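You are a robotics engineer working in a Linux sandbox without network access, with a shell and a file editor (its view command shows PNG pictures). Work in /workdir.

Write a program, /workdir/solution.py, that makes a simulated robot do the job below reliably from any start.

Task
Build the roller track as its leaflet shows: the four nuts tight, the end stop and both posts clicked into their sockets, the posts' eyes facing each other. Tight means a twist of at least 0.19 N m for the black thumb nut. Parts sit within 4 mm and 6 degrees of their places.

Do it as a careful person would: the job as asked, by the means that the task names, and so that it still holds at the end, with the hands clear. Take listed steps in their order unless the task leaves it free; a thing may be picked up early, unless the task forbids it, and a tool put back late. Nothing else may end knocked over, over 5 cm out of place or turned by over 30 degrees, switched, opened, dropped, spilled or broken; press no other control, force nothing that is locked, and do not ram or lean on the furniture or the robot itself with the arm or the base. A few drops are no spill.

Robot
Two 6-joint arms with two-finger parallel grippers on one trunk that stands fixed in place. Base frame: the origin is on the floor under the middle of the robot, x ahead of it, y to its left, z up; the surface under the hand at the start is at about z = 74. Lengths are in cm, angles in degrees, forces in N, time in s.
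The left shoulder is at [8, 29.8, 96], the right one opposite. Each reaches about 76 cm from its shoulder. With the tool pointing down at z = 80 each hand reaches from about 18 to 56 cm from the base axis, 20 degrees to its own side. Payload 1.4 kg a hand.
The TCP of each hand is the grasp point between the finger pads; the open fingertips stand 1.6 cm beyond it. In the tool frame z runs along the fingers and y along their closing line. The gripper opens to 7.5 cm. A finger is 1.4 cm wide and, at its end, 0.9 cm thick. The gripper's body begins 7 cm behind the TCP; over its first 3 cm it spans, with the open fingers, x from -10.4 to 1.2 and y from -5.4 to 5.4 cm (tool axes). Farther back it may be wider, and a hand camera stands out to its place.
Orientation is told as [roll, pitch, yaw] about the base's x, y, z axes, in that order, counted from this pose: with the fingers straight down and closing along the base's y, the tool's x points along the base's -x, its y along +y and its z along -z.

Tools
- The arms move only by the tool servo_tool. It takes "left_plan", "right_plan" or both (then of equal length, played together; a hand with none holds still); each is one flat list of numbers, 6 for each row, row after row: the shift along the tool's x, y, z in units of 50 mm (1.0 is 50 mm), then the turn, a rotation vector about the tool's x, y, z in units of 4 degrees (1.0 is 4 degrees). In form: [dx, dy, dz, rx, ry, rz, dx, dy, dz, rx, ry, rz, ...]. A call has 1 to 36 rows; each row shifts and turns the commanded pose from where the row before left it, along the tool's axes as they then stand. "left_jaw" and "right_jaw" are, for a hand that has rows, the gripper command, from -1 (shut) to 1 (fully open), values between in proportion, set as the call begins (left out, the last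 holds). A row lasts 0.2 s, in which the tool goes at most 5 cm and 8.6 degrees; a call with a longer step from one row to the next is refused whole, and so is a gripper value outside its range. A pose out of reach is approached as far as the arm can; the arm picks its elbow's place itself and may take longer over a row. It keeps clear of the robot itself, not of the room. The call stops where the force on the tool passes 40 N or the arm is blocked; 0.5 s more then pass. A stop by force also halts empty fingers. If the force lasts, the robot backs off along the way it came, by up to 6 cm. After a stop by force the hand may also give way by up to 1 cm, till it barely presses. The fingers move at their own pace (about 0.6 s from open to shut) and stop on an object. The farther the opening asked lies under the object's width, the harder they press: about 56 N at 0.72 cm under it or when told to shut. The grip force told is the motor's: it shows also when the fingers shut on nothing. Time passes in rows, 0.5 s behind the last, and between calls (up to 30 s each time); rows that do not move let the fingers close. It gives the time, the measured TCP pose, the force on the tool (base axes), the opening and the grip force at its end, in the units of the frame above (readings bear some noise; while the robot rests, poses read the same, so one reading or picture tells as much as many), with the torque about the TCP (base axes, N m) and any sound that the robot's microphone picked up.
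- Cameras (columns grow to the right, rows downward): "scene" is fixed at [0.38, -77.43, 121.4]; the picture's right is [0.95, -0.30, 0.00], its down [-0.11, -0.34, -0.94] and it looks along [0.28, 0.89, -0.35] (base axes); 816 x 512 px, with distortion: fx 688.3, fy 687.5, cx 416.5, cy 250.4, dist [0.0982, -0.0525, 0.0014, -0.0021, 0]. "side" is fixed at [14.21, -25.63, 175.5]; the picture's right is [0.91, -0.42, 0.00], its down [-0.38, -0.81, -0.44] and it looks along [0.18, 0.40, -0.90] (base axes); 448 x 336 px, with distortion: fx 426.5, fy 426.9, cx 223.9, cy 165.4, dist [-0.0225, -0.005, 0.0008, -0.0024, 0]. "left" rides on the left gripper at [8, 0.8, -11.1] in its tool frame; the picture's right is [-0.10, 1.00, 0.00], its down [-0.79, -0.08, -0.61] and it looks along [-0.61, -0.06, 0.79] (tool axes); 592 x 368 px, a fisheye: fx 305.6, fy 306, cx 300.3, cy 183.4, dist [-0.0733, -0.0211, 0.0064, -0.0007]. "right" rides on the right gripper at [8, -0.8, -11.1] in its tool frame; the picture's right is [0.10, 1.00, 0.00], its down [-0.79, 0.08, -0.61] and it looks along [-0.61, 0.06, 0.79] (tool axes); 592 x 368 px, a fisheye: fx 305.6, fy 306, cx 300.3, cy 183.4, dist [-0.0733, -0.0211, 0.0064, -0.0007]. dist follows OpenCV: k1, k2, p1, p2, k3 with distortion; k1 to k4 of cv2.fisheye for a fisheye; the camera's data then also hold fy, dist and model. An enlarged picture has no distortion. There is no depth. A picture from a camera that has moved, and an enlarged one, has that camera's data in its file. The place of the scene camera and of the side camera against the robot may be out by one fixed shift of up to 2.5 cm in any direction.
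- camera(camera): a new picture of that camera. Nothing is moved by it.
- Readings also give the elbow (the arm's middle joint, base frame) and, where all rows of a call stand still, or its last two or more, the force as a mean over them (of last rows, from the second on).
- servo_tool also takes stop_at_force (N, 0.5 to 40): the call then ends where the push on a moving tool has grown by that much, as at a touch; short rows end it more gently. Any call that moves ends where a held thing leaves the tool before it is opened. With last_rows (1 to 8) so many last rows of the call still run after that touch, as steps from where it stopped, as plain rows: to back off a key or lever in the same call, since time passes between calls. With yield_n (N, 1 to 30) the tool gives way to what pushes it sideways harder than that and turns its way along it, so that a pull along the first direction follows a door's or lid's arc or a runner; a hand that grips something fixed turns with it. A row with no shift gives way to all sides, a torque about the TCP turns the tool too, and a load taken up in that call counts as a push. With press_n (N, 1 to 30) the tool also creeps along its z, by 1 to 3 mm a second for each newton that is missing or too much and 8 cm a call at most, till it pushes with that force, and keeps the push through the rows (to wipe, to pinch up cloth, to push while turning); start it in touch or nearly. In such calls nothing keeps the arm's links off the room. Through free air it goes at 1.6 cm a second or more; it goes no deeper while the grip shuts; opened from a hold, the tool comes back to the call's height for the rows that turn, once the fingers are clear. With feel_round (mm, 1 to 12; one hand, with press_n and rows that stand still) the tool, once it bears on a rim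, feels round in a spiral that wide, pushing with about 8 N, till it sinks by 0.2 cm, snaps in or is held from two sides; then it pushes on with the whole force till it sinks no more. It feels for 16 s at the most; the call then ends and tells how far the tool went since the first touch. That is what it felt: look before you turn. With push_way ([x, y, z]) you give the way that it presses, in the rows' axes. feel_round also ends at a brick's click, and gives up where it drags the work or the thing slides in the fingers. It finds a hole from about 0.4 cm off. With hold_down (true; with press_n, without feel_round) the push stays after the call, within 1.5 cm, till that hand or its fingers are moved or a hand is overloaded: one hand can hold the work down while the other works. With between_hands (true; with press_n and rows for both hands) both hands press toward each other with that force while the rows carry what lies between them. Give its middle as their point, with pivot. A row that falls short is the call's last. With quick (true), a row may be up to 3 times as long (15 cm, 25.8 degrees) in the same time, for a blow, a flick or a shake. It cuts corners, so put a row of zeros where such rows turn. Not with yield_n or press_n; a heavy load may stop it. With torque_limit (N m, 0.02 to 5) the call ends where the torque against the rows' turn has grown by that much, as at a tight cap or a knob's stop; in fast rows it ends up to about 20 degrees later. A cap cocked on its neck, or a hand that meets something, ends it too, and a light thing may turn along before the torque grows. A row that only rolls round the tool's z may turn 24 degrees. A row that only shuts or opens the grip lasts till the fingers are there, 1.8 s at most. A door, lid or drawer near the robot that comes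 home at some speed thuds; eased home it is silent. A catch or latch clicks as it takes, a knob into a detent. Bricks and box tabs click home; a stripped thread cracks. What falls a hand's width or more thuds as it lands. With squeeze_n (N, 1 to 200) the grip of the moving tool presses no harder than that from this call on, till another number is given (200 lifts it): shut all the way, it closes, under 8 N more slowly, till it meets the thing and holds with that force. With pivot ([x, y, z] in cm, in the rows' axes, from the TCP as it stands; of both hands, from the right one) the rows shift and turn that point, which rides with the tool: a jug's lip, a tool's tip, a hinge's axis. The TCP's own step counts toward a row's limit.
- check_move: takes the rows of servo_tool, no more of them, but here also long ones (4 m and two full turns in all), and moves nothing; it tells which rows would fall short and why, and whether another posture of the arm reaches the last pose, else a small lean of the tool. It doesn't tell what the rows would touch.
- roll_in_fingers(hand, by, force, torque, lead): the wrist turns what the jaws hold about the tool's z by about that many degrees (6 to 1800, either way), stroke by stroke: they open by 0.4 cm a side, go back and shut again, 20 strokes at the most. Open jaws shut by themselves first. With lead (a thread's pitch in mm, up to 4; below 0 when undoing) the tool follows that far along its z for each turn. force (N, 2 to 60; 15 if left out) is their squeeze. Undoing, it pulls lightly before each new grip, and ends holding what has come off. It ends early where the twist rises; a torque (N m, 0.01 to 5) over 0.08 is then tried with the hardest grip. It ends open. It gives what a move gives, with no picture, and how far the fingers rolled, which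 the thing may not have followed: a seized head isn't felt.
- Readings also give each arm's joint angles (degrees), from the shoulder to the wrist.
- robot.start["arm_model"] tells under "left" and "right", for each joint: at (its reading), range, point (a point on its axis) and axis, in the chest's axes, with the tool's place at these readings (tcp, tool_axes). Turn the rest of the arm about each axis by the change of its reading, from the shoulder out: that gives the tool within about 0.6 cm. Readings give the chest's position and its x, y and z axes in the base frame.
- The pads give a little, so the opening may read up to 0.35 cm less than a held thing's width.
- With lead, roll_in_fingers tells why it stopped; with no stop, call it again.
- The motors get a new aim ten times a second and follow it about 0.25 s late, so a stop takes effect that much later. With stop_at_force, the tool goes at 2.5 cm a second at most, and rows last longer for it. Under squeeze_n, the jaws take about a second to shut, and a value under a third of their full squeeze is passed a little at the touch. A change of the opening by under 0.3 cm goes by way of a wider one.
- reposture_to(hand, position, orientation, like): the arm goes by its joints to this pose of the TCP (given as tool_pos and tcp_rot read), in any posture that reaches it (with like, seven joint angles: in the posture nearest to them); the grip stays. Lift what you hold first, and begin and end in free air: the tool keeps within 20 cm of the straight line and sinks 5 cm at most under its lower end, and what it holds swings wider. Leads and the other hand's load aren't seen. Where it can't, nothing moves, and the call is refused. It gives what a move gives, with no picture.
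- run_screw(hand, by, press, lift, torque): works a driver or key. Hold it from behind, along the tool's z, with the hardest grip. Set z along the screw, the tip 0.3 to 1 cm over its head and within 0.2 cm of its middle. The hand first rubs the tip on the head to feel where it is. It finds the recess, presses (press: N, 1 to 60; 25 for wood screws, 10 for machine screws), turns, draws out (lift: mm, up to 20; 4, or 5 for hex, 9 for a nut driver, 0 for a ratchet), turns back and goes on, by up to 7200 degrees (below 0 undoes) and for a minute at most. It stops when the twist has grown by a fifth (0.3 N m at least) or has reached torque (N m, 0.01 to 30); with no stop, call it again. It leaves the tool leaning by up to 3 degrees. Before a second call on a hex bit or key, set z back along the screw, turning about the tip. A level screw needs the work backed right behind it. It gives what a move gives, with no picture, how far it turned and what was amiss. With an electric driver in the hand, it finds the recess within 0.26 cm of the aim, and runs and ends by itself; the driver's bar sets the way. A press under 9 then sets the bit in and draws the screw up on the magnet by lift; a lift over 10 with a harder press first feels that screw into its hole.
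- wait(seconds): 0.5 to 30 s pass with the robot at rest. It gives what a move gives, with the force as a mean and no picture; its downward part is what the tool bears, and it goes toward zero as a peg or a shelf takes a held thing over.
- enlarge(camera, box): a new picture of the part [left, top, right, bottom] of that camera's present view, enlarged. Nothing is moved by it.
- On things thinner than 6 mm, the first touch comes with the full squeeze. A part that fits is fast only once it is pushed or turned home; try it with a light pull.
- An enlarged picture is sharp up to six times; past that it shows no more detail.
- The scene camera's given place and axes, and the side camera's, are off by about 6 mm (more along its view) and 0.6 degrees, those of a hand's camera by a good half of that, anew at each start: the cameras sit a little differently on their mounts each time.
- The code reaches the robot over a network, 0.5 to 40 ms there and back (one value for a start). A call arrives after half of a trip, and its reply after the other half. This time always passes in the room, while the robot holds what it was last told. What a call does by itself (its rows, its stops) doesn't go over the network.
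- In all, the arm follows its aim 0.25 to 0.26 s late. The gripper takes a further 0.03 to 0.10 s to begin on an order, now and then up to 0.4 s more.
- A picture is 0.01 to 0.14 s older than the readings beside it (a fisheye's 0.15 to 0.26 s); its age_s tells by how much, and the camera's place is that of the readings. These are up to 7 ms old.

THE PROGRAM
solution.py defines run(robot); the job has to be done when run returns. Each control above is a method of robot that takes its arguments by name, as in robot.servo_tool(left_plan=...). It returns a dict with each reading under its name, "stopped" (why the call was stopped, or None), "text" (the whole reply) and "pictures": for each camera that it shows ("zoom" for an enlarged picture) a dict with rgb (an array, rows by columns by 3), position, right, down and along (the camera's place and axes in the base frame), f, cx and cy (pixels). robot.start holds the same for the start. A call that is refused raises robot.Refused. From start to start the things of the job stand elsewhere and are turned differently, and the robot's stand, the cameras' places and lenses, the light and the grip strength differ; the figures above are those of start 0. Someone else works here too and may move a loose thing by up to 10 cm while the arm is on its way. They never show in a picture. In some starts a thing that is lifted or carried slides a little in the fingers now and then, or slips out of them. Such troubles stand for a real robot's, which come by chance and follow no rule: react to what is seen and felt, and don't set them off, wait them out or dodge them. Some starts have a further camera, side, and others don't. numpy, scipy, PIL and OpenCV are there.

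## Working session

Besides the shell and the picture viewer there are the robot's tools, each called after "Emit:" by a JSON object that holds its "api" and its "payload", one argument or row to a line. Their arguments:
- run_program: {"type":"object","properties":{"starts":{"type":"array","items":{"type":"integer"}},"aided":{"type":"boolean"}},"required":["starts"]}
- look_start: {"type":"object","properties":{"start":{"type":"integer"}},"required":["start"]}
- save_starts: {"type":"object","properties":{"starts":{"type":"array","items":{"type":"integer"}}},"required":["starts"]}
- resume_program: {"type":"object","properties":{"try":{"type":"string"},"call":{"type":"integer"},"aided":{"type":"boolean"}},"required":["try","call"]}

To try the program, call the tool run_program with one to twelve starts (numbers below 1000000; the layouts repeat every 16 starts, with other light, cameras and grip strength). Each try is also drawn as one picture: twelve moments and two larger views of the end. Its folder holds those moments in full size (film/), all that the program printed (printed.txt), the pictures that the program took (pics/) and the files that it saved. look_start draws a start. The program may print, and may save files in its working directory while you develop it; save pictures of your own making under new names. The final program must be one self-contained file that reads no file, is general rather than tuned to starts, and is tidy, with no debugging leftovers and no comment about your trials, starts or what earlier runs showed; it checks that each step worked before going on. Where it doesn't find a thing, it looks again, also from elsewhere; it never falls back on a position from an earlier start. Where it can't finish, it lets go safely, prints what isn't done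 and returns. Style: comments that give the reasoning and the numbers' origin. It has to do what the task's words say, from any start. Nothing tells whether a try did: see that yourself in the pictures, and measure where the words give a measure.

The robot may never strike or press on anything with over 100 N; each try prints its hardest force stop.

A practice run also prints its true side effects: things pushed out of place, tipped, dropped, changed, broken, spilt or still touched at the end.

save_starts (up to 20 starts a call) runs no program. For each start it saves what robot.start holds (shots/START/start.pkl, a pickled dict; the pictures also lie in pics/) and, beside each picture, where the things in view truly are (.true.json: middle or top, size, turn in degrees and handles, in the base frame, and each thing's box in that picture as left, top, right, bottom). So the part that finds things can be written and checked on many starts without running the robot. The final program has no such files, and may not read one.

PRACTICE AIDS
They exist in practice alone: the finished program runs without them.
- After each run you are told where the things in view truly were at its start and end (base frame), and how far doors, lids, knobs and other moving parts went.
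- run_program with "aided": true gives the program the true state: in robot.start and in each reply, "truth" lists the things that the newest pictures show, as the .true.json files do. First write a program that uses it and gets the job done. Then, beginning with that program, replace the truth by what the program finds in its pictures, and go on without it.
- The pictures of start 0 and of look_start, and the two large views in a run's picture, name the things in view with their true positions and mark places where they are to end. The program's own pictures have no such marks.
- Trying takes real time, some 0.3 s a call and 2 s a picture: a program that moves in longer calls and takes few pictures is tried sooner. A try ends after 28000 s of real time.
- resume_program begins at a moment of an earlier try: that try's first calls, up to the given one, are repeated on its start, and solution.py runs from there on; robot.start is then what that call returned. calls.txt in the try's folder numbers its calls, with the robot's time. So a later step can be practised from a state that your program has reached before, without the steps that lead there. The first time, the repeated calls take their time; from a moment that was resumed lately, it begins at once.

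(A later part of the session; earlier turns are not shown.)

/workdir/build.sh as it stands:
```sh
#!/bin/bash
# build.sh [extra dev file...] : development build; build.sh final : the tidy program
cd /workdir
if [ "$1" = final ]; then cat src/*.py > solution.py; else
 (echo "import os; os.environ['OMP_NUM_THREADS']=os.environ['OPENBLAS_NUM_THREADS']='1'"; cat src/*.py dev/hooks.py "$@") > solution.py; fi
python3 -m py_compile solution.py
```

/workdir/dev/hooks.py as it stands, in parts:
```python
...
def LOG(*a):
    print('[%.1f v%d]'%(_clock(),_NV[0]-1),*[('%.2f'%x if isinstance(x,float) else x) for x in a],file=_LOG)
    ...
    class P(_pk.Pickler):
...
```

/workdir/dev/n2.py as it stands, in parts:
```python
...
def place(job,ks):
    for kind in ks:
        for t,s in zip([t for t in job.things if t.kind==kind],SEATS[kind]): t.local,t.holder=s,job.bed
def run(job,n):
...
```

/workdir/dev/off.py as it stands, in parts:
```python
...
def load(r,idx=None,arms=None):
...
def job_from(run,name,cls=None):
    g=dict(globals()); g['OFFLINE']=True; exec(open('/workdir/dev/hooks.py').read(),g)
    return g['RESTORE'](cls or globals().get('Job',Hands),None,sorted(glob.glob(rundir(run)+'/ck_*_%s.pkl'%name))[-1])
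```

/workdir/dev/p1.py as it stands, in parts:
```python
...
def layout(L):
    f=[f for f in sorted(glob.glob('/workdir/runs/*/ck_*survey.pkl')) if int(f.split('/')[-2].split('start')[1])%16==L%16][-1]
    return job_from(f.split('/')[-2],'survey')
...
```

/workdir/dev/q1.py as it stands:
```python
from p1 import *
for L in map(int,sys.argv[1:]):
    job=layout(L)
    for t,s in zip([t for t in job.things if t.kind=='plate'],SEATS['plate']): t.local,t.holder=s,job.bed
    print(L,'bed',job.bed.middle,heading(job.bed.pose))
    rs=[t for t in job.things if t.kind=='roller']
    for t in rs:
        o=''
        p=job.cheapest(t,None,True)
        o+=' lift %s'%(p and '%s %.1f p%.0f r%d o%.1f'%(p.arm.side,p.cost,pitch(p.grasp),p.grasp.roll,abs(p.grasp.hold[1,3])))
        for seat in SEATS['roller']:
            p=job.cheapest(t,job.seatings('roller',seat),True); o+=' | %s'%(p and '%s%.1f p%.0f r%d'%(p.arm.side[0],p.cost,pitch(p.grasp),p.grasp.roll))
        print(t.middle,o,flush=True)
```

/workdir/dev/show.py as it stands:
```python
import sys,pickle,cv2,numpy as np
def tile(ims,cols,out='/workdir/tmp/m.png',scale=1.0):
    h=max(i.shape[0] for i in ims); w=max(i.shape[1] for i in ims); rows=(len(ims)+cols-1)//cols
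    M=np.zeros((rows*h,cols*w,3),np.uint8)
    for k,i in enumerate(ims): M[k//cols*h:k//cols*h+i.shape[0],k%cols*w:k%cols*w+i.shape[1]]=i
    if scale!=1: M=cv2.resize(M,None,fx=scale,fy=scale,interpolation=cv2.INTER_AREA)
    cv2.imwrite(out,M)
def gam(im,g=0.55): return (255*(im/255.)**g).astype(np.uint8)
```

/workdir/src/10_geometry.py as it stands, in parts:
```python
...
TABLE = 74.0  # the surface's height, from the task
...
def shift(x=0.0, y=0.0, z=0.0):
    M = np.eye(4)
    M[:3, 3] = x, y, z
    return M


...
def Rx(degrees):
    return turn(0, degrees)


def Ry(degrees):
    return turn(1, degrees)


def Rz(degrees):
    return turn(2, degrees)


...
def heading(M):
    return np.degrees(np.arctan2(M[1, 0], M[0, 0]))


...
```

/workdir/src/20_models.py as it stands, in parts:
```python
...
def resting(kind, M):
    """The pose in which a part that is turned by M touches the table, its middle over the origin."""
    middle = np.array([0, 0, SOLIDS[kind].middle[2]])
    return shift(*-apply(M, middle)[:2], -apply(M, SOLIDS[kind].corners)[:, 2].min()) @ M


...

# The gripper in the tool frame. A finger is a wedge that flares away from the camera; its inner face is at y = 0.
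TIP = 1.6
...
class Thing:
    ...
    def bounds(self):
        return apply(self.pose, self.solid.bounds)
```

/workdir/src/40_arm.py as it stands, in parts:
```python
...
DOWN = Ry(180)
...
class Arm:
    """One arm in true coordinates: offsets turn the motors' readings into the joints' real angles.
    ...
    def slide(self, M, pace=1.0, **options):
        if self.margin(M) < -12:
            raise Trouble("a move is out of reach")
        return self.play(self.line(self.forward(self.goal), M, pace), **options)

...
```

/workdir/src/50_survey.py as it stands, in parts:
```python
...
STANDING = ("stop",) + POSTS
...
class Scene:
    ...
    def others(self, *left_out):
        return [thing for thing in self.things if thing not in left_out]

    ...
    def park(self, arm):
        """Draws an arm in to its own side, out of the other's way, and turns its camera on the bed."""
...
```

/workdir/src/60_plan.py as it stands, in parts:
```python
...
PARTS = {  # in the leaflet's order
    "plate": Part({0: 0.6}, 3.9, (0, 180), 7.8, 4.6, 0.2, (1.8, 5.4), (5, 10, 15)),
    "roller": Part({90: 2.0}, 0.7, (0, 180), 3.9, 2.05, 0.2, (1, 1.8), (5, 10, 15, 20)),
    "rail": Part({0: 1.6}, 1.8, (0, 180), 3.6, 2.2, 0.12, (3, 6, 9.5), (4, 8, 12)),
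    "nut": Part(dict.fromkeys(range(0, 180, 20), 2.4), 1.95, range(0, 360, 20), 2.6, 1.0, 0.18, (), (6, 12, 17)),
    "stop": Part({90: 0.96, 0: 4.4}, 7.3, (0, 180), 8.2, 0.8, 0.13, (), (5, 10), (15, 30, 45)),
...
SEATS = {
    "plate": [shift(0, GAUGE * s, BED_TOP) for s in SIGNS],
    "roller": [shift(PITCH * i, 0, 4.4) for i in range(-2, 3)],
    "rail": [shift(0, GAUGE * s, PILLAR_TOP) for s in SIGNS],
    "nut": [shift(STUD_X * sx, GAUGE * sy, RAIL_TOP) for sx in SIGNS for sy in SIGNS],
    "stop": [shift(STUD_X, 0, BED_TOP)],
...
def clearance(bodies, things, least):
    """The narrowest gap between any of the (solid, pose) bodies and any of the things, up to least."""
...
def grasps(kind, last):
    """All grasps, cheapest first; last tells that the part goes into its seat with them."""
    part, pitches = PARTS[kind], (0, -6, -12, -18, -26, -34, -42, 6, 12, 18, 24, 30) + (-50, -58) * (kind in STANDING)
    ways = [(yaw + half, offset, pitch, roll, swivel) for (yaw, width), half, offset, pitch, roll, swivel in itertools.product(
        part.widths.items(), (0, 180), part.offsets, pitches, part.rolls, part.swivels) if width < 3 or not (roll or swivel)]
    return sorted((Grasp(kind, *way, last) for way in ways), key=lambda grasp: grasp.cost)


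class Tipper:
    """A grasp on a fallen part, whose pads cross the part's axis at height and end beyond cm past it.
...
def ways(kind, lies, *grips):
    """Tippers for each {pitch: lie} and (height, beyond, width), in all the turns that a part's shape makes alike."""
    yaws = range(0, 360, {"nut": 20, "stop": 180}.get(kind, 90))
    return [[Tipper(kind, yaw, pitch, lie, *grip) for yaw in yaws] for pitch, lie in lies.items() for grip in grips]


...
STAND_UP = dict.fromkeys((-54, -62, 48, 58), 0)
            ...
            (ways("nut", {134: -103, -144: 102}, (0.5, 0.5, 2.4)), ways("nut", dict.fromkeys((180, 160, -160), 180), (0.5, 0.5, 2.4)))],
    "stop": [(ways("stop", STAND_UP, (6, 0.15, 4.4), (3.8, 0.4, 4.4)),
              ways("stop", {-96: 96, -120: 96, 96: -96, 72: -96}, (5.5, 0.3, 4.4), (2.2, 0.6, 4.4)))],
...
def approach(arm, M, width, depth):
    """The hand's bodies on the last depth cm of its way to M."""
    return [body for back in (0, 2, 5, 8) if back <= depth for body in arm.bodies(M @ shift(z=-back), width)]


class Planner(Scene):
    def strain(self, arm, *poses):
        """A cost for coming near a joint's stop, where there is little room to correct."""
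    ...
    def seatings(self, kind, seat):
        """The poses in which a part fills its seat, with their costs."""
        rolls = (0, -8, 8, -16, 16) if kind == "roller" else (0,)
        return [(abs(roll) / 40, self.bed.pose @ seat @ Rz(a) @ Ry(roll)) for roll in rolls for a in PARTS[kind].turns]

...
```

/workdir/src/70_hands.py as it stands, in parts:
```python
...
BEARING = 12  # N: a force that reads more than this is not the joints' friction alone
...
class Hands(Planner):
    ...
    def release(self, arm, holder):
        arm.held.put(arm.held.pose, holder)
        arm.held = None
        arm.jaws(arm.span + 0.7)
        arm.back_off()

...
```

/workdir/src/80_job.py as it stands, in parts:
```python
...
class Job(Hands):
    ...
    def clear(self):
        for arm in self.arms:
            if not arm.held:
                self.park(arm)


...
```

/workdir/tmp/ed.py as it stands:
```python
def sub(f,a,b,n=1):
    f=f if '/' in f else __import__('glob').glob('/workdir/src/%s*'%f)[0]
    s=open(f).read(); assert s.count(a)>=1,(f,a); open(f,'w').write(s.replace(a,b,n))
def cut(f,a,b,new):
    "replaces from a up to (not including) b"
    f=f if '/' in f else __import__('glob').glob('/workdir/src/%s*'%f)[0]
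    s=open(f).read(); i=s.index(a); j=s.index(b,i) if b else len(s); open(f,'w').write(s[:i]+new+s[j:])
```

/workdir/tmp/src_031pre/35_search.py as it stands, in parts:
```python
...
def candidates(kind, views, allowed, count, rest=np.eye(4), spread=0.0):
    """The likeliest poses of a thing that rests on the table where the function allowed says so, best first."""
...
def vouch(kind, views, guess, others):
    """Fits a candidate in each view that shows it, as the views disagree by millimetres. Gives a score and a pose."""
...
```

View /workdir/tmp/m.png

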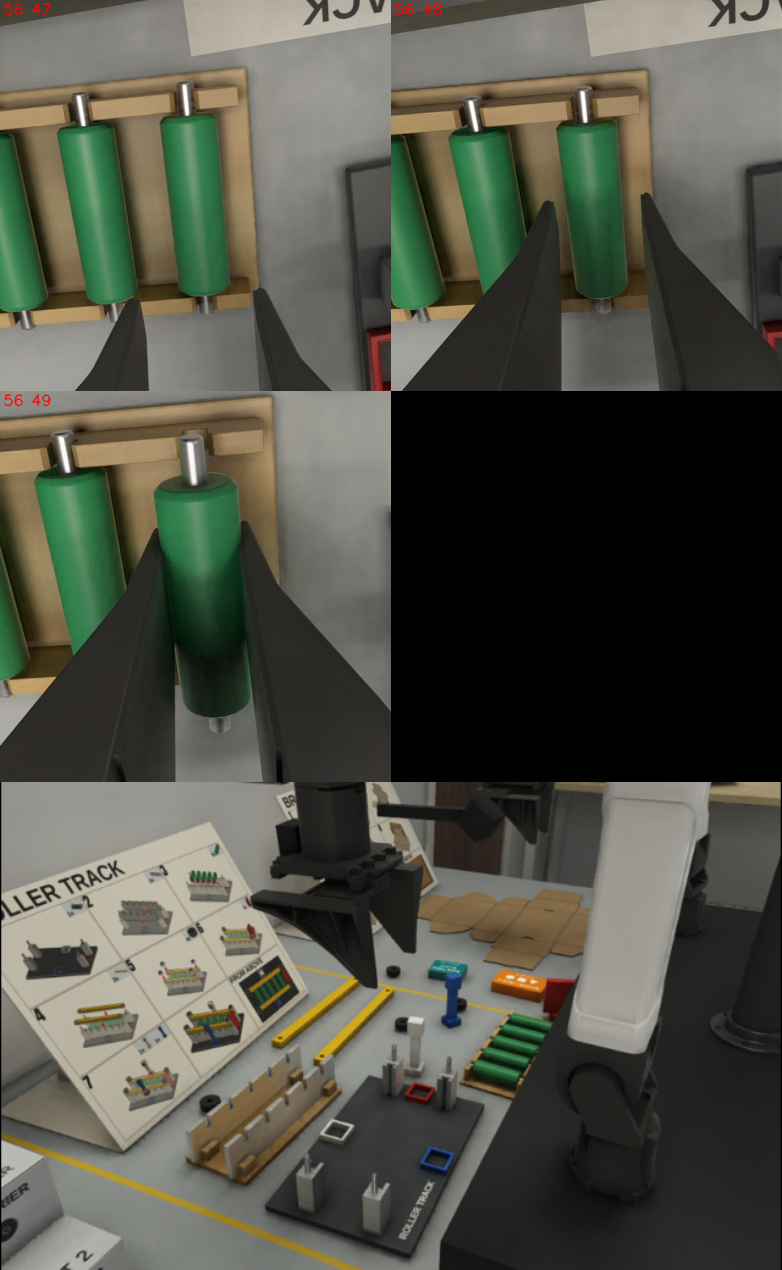

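```bash
cd /workdir/dev; cat > q2.py <<'E'
from p1 import *
job=layout(40)
for t,s in zip([t for t in job.things if t.kind=='plate'],SEATS['plate']): t.local,t.holder=s,job.bed
t=[t for t in job.things if t.kind=='roller'][-1]; arm=job.arms[0]
for g in grasps('roller',True):
  if g.roll or not 0<g.key[1]<20 or g.key[0]>0 or g.key[2]!=270: continue
  for c,G in job.seatings('roller',SEATS['roller'][0]):
    M=G@g.hold; st=job.strain(arm,M,shift(z=3.9)@M)
    if st==np.inf: continue
    B=approach(arm,M,2.7,2); gaps={}
    for o in job.others(t):
        d=clearance(B,[o],2)
        if d<1: gaps[o.kind]=round(min(d,gaps.get(o.kind,9)),2)
    if abs(heading(M@DOWN))<90: print(g.key,'%.1f yaw %.0f'%(c,heading(M@DOWN)),'roll %.0f'%np.degrees(np.arcsin(M[2,1])),'strain %.1f'%st,gaps)
E
python3 q2.py | cut -c1-190; diff <(cat ../tmp/src_028/60_plan.py) ../src/60_plan.py | grep -n -i -E 'roller' | head; diff ../tmp/src_028/20_models.py ../src/20_models.py | head -50
```

```text
(0, 6, 270) 0.0 yaw 2 roll 0 strain 0.0 {'bed': -0.34, 'plate': -0.28}
(0, 6, 270) 0.2 yaw 3 roll 8 strain 0.0 {'bed': -0.2, 'plate': -0.11}
(0, 6, 270) 0.2 yaw 1 roll -8 strain 0.0 {'bed': -0.44, 'plate': -0.12}
(0, 6, 270) 0.4 yaw 4 roll 16 strain 0.0 {'bed': -0.06, 'plate': -0.27}
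(0, 6, 270) 0.4 yaw 0 roll -16 strain 0.0 {'bed': -0.65, 'plate': -0.28}
(-1, 6, 270) 0.0 yaw 2 roll 0 strain 0.0 {'bed': -0.05, 'plate': 0.26}
(-1, 6, 270) 0.2 yaw 3 roll 8 strain 0.0 {'bed': 0.19, 'plate': 0.03}
(-1, 6, 270) 0.2 yaw 1 roll -8 strain 0.0 {'bed': -0.32, 'plate': 0.03}
(-1, 6, 270) 0.4 yaw 4 roll 16 strain 0.0 {'bed': 0.33, 'plate': -0.25}
(-1, 6, 270) 0.4 yaw 0 roll -16 strain 0.0 {'bed': -0.55, 'plate': -0.23}
(-1.8, 6, 270) 0.0 yaw 2 roll 0 strain 0.0 {'bed': 0.05, 'plate': 0.54}
(-1.8, 6, 270) 0.2 yaw 3 roll 8 strain 0.0 {'bed': 0.05, 'plate': 0.42}
(-1.8, 6, 270) 0.2 yaw 1 roll -8 strain 0.0 {'bed': -0.35, 'plate': 0.41}
(-1.8, 6, 270) 0.4 yaw 4 roll 16 strain 0.0 {'bed': 0.05, 'plate': 0.08}
(-1.8, 6, 270) 0.4 yaw 0 roll -16 strain 0.0 {'bed': -0.49, 'plate': 0.16}
(0, 12, 270) 0.0 yaw 2 roll 0 strain 0.0 {'bed': -0.33, 'plate': -0.1}
(0, 12, 270) 0.2 yaw 4 roll 8 strain 0.0 {'bed': -0.25, 'plate': -0.28}
(0, 12, 270) 0.2 yaw 0 roll -8 strain 0.0 {'bed': -0.4, 'plate': -0.4}
(0, 12, 270) 0.4 yaw 5 roll 16 strain 0.0 {'bed': -0.13, 'plate': -0.22}
(0, 12, 270) 0.4 yaw -1 roll -16 strain 0.0 {'bed': -0.56, 'plate': -0.49}
(-1, 12, 270) 0.0 yaw 2 roll 0 strain 0.0 {'bed': -0.14, 'plate': -0.14}
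(-1, 12, 270) 0.2 yaw 4 roll 8 strain 0.0 {'bed': -0.15, 'plate': -0.4}
(-1, 12, 270) 0.2 yaw 0 roll -8 strain 0.0 {'bed': -0.4, 'plate': -0.4}
(-1, 12, 270) 0.4 yaw 5 roll 16 strain 0.0 {'bed': 0.12, 'plate': -0.47}
(-1, 12, 270) 0.4 yaw -1 roll -16 strain 0.0 {'bed': -0.53, 'plate': -0.49}
(-1.8, 12, 270) 0.0 yaw 2 roll 0 strain 0.0 {'bed': -0.11, 'plate': 0.25}
(-1.8, 12, 270) 0.2 yaw 4 roll 8 strain 0.0 {'bed': -0.11, 'plate': -0.06}
(-1.8, 12, 270) 0.2 yaw 0 roll -8 strain 0.0 {'bed': -0.32, 'plate': -0.06}
(-1.8, 12, 270) 0.4 yaw 5 roll 16 strain 0.0 {'bed': -0.11, 'plate': -0.35}
(-1.8, 12, 270) 0.4 yaw -1 roll -16 strain 0.0 {'bed': -0.63, 'plate': -0.36}
(0, 18, 270) 0.0 yaw 2 roll 0 strain 0.0 {'bed': -0.51, 'plate': -0.47}
(0, 18, 270) 0.2 yaw 5 roll 8 strain 0.0 {'bed': -0.27, 'plate': -0.23}
(0, 18, 270) 0.2 yaw -1 roll -8 strain 0.0 {'bed': -0.49, 'plate': -0.52}
(0, 18, 270) 0.4 yaw 7 roll 16 strain 0.0 {'bed': -0.19, 'plate': -0.22}
(0, 18, 270) 0.4 yaw -3 roll -16 strain 0.0 {'bed': -0.7, 'plate': -0.49}
(-1, 18, 270) 0.0 yaw 2 roll 0 strain 0.0 {'bed': -0.51, 'plate': -0.47}
(-1, 18, 270) 0.2 yaw 5 roll 8 strain 0.0 {'bed': -0.26, 'plate': -0.32}
(-1, 18, 270) 0.2 yaw -1 roll -8 strain 0.0 {'bed': -0.49, 'plate': -0.61}
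(-1, 18, 270) 0.4 yaw 7 roll 16 strain 0.0 {'bed': -0.1, 'plate': -0.17}
(-1, 18, 270) 0.4 yaw -3 roll -16 strain 0.0 {'bed': -0.85, 'plate': -0.57}
(-1.8, 18, 270) 0.0 yaw 2 roll 0 strain 0.0 {'bed': -0.48, 'plate': -0.25}
(-1.8, 18, 270) 0.2 yaw 5 roll 8 strain 0.0 {'bed': -0.25, 'plate': -0.06}
(-1.8, 18, 270) 0.2 yaw -1 roll -8 strain 0.0 {'bed': -0.57, 'plate': -0.53}
(-1.8, 18, 270) 0.4 yaw 7 roll 16 strain 0.0 {'bed': -0.25, 'plate': -0.65}
(-1.8, 18, 270) 0.4 yaw -3 roll -16 strain 0.0 {'bed': -0.99, 'plate': -0.65}
2:<     "roller": Part({90: 2.0}, 0.7, (0, 180), 3.9, 2.05, 0.2, (1,), (5, 10, 15, 20)),
4:>     "roller": Part({90: 2.0}, 0.7, (0, 180), 3.9, 2.05, 0.2, (1, 1.8), (5, 10, 15, 20)),
85c85,86
<     "nut": Solid([drum([(1.2, 0.4), (1.2, 1.4)]), drum([(0.6, 0), (0.6, 0.4)], 8)], [drum([(0.4, 1.4)], 16)], True),
---
>     "nut": Solid([drum([(1.2, 0.4), (1.2, 1.4)]), drum([(0.68, 0), (0.68, 0.4)], 16)],
>                  [drum([(0.4, 1.4)], 16), drum([(0.34, 0)], 16)]),
88c89
<     "stand": Solid([box((4, 16.4), pair(42), (78, 87.5))]),  # the front of the slab that bears the arms, in the base frame
---
>     "stand": Solid([box((4, 16.4), pair(42), (78, 87))]),  # the front of the slab that bears the arms, in the base frame
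93,99c94,97
< def resting(kind, down):
<     """The pose in which a part lies on the table with that side down, its middle over the origin."""
<     faces, middle = ConvexHull(SOLIDS[kind].corners).equations, SOLIDS[kind].middle
<     face = faces[np.argmax(faces[:, :3] @ down / -(faces[:, :3] @ middle + faces[:, 3]))]
<     axis = np.cross(face[:3], (0, 0, -1))
<     M = step(np.r_[0, 0, -face[3], unit(axis) * np.degrees(np.arccos(-face[2]))])
<     return shift(*-apply(M, middle)[:2]) @ M
---
> def resting(kind, M):
>     """The pose in which a part that is turned by M touches the table, its middle over the origin."""
>     middle = np.array([0, 0, SOLIDS[kind].middle[2]])
>     return shift(*-apply(M, middle)[:2], -apply(M, SOLIDS[kind].corners)[:, 2].min()) @ M
102,103c100,103
< RESTS = {kind: [np.eye(4)] for kind in ("rack", "tray", "plate", "rail", "nut")} | {"roller": [shift(z=1)]}
< RESTS |= {kind: [np.eye(4), resting(kind, (1, 0, 0))] for kind in ("stop", "reflector", "sender")}
---
> # The pitches in which things lie still. A nut may fall on its rim or its top; a toppled part's foot props it up a little.
> RESTS = {kind: [resting(kind, Ry(pitch)) for pitch in pitches] for kind, pitches in {
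>     **dict.fromkeys(("bed", "rack", "tray", "plate", "roller", "rail"), [0]),
>     "nut": (0, 90, 180), "stop": (0, 96), "reflector": (0, 91), "sender": (0, 91)}.items()}
119c119
< SOLID_FINGERS = finger_solids([(TIP, 0.7, -0.7, 0.9), (-1.2, 0.7, -3.1, 0.9), (-4, 0.8, -5.6, 2), (-7, 1.2, -10.4, 2.6)])
---
> SOLID_FINGERS = finger_solids([(TIP, 0.7, -0.7, 0.9), (-1.2, 0.7, -4.1, 1), (-4, 0.8, -7.3, 2), (-7, 1.2, -10.4, 2.6)])
121c121,122
< CAMERA = Solid([apply(shift(8, 0, -11.1) @ Ry(-37.6), box(pair(2), pair(2.8), (-3.5, 0.2)))])
---
> CAMERA = Solid([apply(shift(8, 0, -11.1) @ Ry(-37.6), box(pair(1.4), pair(2.2), (-3.2, 0.1)))])
> GUARD = Solid([box((-10.6, 1.4), pair(5), (-10, -2.4))])  # what the robot keeps clear of its stand, as check_move tells
```

```bash
cd /workdir; cat tmp/ed.py; PYTHONPATH=tmp python3 - <<'E'
from ed import *
sub('60','3.9, 2.05, 0.2, (1, 1.8), (5, 10, 15, 20))','3.9, 2.05, 0.2, (1, 1.4, 1.8), (5, 10, 15, 20))')
sub('60','''    part, pitches = PARTS[kind], (0, -6, -12, -18, -26, -34, -42, 6, 12, 18, 24, 30) + (-50, -58) * (kind in STANDING)
''','''    part, pitches = PARTS[kind], (0, -6, -12, -18, -26, -34, -42, 6, 12, 18, 24, 30)
    pitches += (-50, -58) if kind in STANDING else (3,) if kind == "roller" else ()
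''')
E
cd dev; (python3 q1.py 40 > ../tmp/a.txt 2>&1 & python3 q1.py 39 > ../tmp/b.txt 2>&1; wait); cat ../tmp/a.txt ../tmp/b.txt
```

```text
def sub(f,a,b,n=1):
    f=f if '/' in f else __import__('glob').glob('/workdir/src/%s*'%f)[0]
    s=open(f).read(); assert s.count(a)>=1,(f,a); open(f,'w').write(s.replace(a,b,n))
def cut(f,a,b,new):
    "replaces from a up to (not including) b"
    f=f if '/' in f else __import__('glob').glob('/workdir/src/%s*'%f)[0]
    s=open(f).read(); i=s.index(a); j=s.index(b,i) if b else len(s); open(f,'w').write(s[:i]+new+s[j:])
40 bed [30.19 24.53 77.9 ] -88.05588199700358
[22.03 -8.31 76.  ]  lift left 5.7 p3 r0 o1.8 | l7.4 p3 r0 | l5.7 p3 r0 | l5.7 p3 r0 | l5.7 p3 r0 | l7.4 p3 r0
[22.25 -4.71 76.  ]  lift left 4.3 p3 r0 o1.8 | l6.3 p3 r0 | l4.3 p3 r0 | l4.3 p3 r0 | l4.3 p3 r0 | l6.3 p3 r0
[22.46 -1.12 76.  ]  lift left 4.7 p3 r0 o1.8 | l6.5 p3 r0 | l4.7 p3 r0 | l4.7 p3 r0 | l4.7 p3 r0 | l6.5 p3 r0
[22.67  2.47 76.  ]  lift left 5.7 p3 r0 o1.8 | l7.2 p3 r0 | l5.8 p3 r0 | l5.8 p3 r0 | l5.8 p3 r0 | l7.2 p3 r0
[22.89  6.07 76.  ]  lift left 5.1 p3 r0 o0.0 | l6.3 p3 r0 | l5.3 p3 r0 | l5.3 p3 r0 | l5.3 p3 r0 | l6.3 p3 r0
39 bed [32.07 18.47 77.9 ] -85.09266034294726
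[ 26.25 -16.49  76.  ]  lift right 1.5 p-0 r0 o0.0 | l5.8 p-0 r0 | l3.6 p-0 r0 | l3.6 p-0 r0 | l3.6 p-0 r0 | l5.8 p-0 r0
[ 26.37 -12.89  76.  ]  lift left 3.4 p-0 r0 o1.8 | l4.9 p-6 r-5 | l3.4 p-0 r0 | l3.4 p-0 r0 | l3.4 p-0 r0 | l4.9 p-6 r-5
[26.48 -9.29 76.  ]  lift left 3.7 p-0 r-5 o1.8 | l5.2 p-0 r0 | l3.7 p-0 r-5 | l3.7 p-0 r-5 | l3.7 p-0 r-5 | l5.2 p-0 r0
[26.6  -5.69 76.  ]  lift left 5.0 p-0 r0 o0.0 | l6.3 p3 r0 | l5.4 p3 r0 | l5.4 p3 r0 | l5.4 p3 r0 | l6.3 p3 r0
[26.71 -2.09 76.  ]  lift left 2.4 p-0 r-5 o0.0 | l3.7 p3 r-5 | l3.3 p3 r-5 | l3.3 p3 r-5 | l3.3 p3 r-5 | l3.7 p3 r-5
```

```bash
cd /workdir; PYTHONPATH=tmp python3 - <<'E'
from ed import *
cut('20','# The pitches in which things lie still.','# The gripper in the tool frame.','''# The ways in which things lie still. A nut may fall on its rim or its top; a toppled part's foot props it up a little.
RESTS = {kind: [resting(kind, M) for M in (np.eye(4), *falls)] for kind, falls in {
    **dict.fromkeys(("bed", "rack", "tray", "plate", "roller", "rail"), ()),
    "nut": (Ry(90), Ry(180)), "stop": (Ry(96), Rx(90)), "reflector": [Ry(91)], "sender": [Ry(91)]}.items()}

''')
sub('60','''    yaws = range(0, 360, {"nut": 20, "stop": 180}.get(kind, 90))
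    return [[Tipper(kind, yaw, pitch, lie, *grip) for yaw in yaws] for pitch, lie in lies.items() for grip in grips]
''','''    period = {"nut": 20, "stop": 180}.get(kind, 90)
    return [[Tipper(kind, yaw, pitch, lie, height, beyond, width) for yaw in range(90 * (width < 1), 360, period)]
            for pitch, lie in lies.items() for height, beyond, width in grips]  # only the stop's blade is that thin
''')
sub('60','ways("stop", STAND_UP, (6, 0.15, 4.4), (3.8, 0.4, 4.4)),','ways("stop", STAND_UP, (6, 0.15, 4.4), (3.8, 0.4, 4.4), (5.3, 0.6, 0.96)),')
sub('80','''        for arm in self.arms:
            if not arm.held:
                self.park(arm)
''','''        """Takes both hands away. What could not be put away is first lowered where it is, till it touches."""
        for arm in sorted(self.arms, key=lambda arm: not arm.held):
            if arm.held:
                arm.slide(shift(z=TABLE - arm.held.bounds[:, 2].min()) @ arm.pose, 0.5, stop_at_force=BEARING)
                self.release(arm, None)
            self.park(arm)
''')
E
cat dev/n2.py | head -40
```

```text
from p1 import *
def place(job,ks):
    for kind in ks:
        for t,s in zip([t for t in job.things if t.kind==kind],SEATS[kind]): t.local,t.holder=s,job.bed
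def run(job,n):
    o=' || %s %s'%(n.kind[:3],n.middle[:2].round())
    for i in range(6):
        t0=time.time(); job.stuck=[]
        try: p=job.next_move([n],SEATS[n.kind][0],0)
        except Trouble: o+=' NONE'; break
        o+=' %s%s%.1f{%.0fs}%.0f/%.0f'%('' if p.thing is n else p.thing.kind[:3]+':',p.arm.side[0],p.cost,time.time()-t0,tilt(p.thing.pose@p.grasp.pick),tilt(p.goal@p.grasp.hold))
        if p.seat is not None: break
        o+='>[%.0f,%.0f]'%tuple(p.goal[:2,3]); p.thing.local=p.goal
        if isinstance(p.grasp,Tipper):
            w=[w for st in FALLS[n.kind] for ws in st for w in ws if p.grasp in w][0]
            n.local=p.goal@p.grasp.hold@inv(w[0].hold)@inv(w[0].put)@w[0].rest
    return o
if __name__=='__main__':
 for L in sys.argv[1:]:
    if L=='59':
        g=dict(globals()); g['OFFLINE']=True; exec(open('/workdir/dev/hooks.py').read(),g)
        job=g['RESTORE'](Job,None,sorted(glob.glob('/workdir/runs/028_start59/ck_*trouble.pkl'))[-1]); print(run(job,[t for t in job.things if t.kind=='stop'][0]),flush=True); continue
    L=int(L); job=layout(L); place(job,('plate','roller','rail','nut')); o=''
    for kind in ('stop','sender'):
        n=[t for t in job.things if t.kind==kind][0]; keep=n.local
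        for a in range(L*40,L*40+360,50):
            n.local=keep@Rz(a)@shift(4)@RESTS[kind][1]
            if clearance([(n.solid,n.pose)],job.others(n),1)>0.1: break
        o+=run(job,n); n.local,n.holder=SEATS[kind][0],job.bed
    print(L,o,flush=True)
```

```bash
cd /workdir/dev; cat > q4.py <<'E'
from n2 import *
for L in map(int,sys.argv[1:]):
    job=layout(L); place(job,('plate','roller','rail','nut')); o=''
    n=[t for t in job.things if t.kind=='stop'][0]; keep=n.local
    for a in range(L*40,L*40+360,50):
        n.local=keep@Rz(a)@shift(4)@RESTS['stop'][2]
        if clearance([(n.solid,n.pose)],job.others(n),1)>0.1: break
    print(L,run(job,n),flush=True)
E
cat > q5.py <<'E'
from off import *
vs=load('031_start34',[3,4]); job=job_from('031_start34','sought')
for rest in RESTS['stop']:
    c=candidates('stop',vs,lambda P:P[:,0]<72,3,rest,.15); print([(round(s,2),M[:3,3].round(1)) for s,M in [vouch('stop',vs,M,[]) for M in c]])
E
(python3 q4.py 34 35 36 > ../tmp/a.txt 2>&1 & (python3 q5.py; python3 q4.py 38 44) > ../tmp/b.txt 2>&1; wait); cat ../tmp/a.txt ../tmp/b.txt
```

```text
34  || sto [51. -7.] r1.6{6s}42/48>[42,3] l1.5{0s}12/12
35  || sto [28. -8.] l1.7{7s}42/48>[40,-5] l1.8{0s}12/12
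36  || sto [52.  6.] NONE
[(0.24, array([41.4, -5.3, 74. ])), (0.1, array([38.2, -5.1, 74. ])), (0.2, array([69.8,  2.3, 74. ]))]
[(0.14, array([44.3, -3.5, 75.2])), (0.02, array([35.5, -3.1, 75.2])), (0.05, array([36.9, -4.4, 75.2]))]
[(0.71, array([43.6, -4.6, 76.2])), (0.5, array([35.7, -4.7, 76.2])), (0.13, array([64.7,  0.9, 76.2]))]
38  || sto [ 46. -17.] sen:r3.2{22s}0/0>[41,-2] ref:r1.9{11s}26/26>[48,-0] r1.6{6s}42/48>[48,-12] r1.5{0s}12/12
44  || sto [ 37. -21.] NONE
```

```bash
cd /workdir; cat > dev/e17.py <<'E'
_run=run
_an2=Arm.note
def _capped(self,reply):
    _an2(self,reply)
    if reply['clock']>3300: raise RuntimeError('practice cap')
Arm.note=_capped
def run(robot):
    try: _run(robot)
    except Exception: LOG(_tb.format_exc()); print('CRASH',_tb.format_exc()[-300:])
E
./build.sh dev/e17.py; cp -r src tmp/src_032; df -h /workdir | tail -1; du -sh runs
```

```text
/dev/vda        252G  4.0G   78G   5% /
2.5G	runs
```

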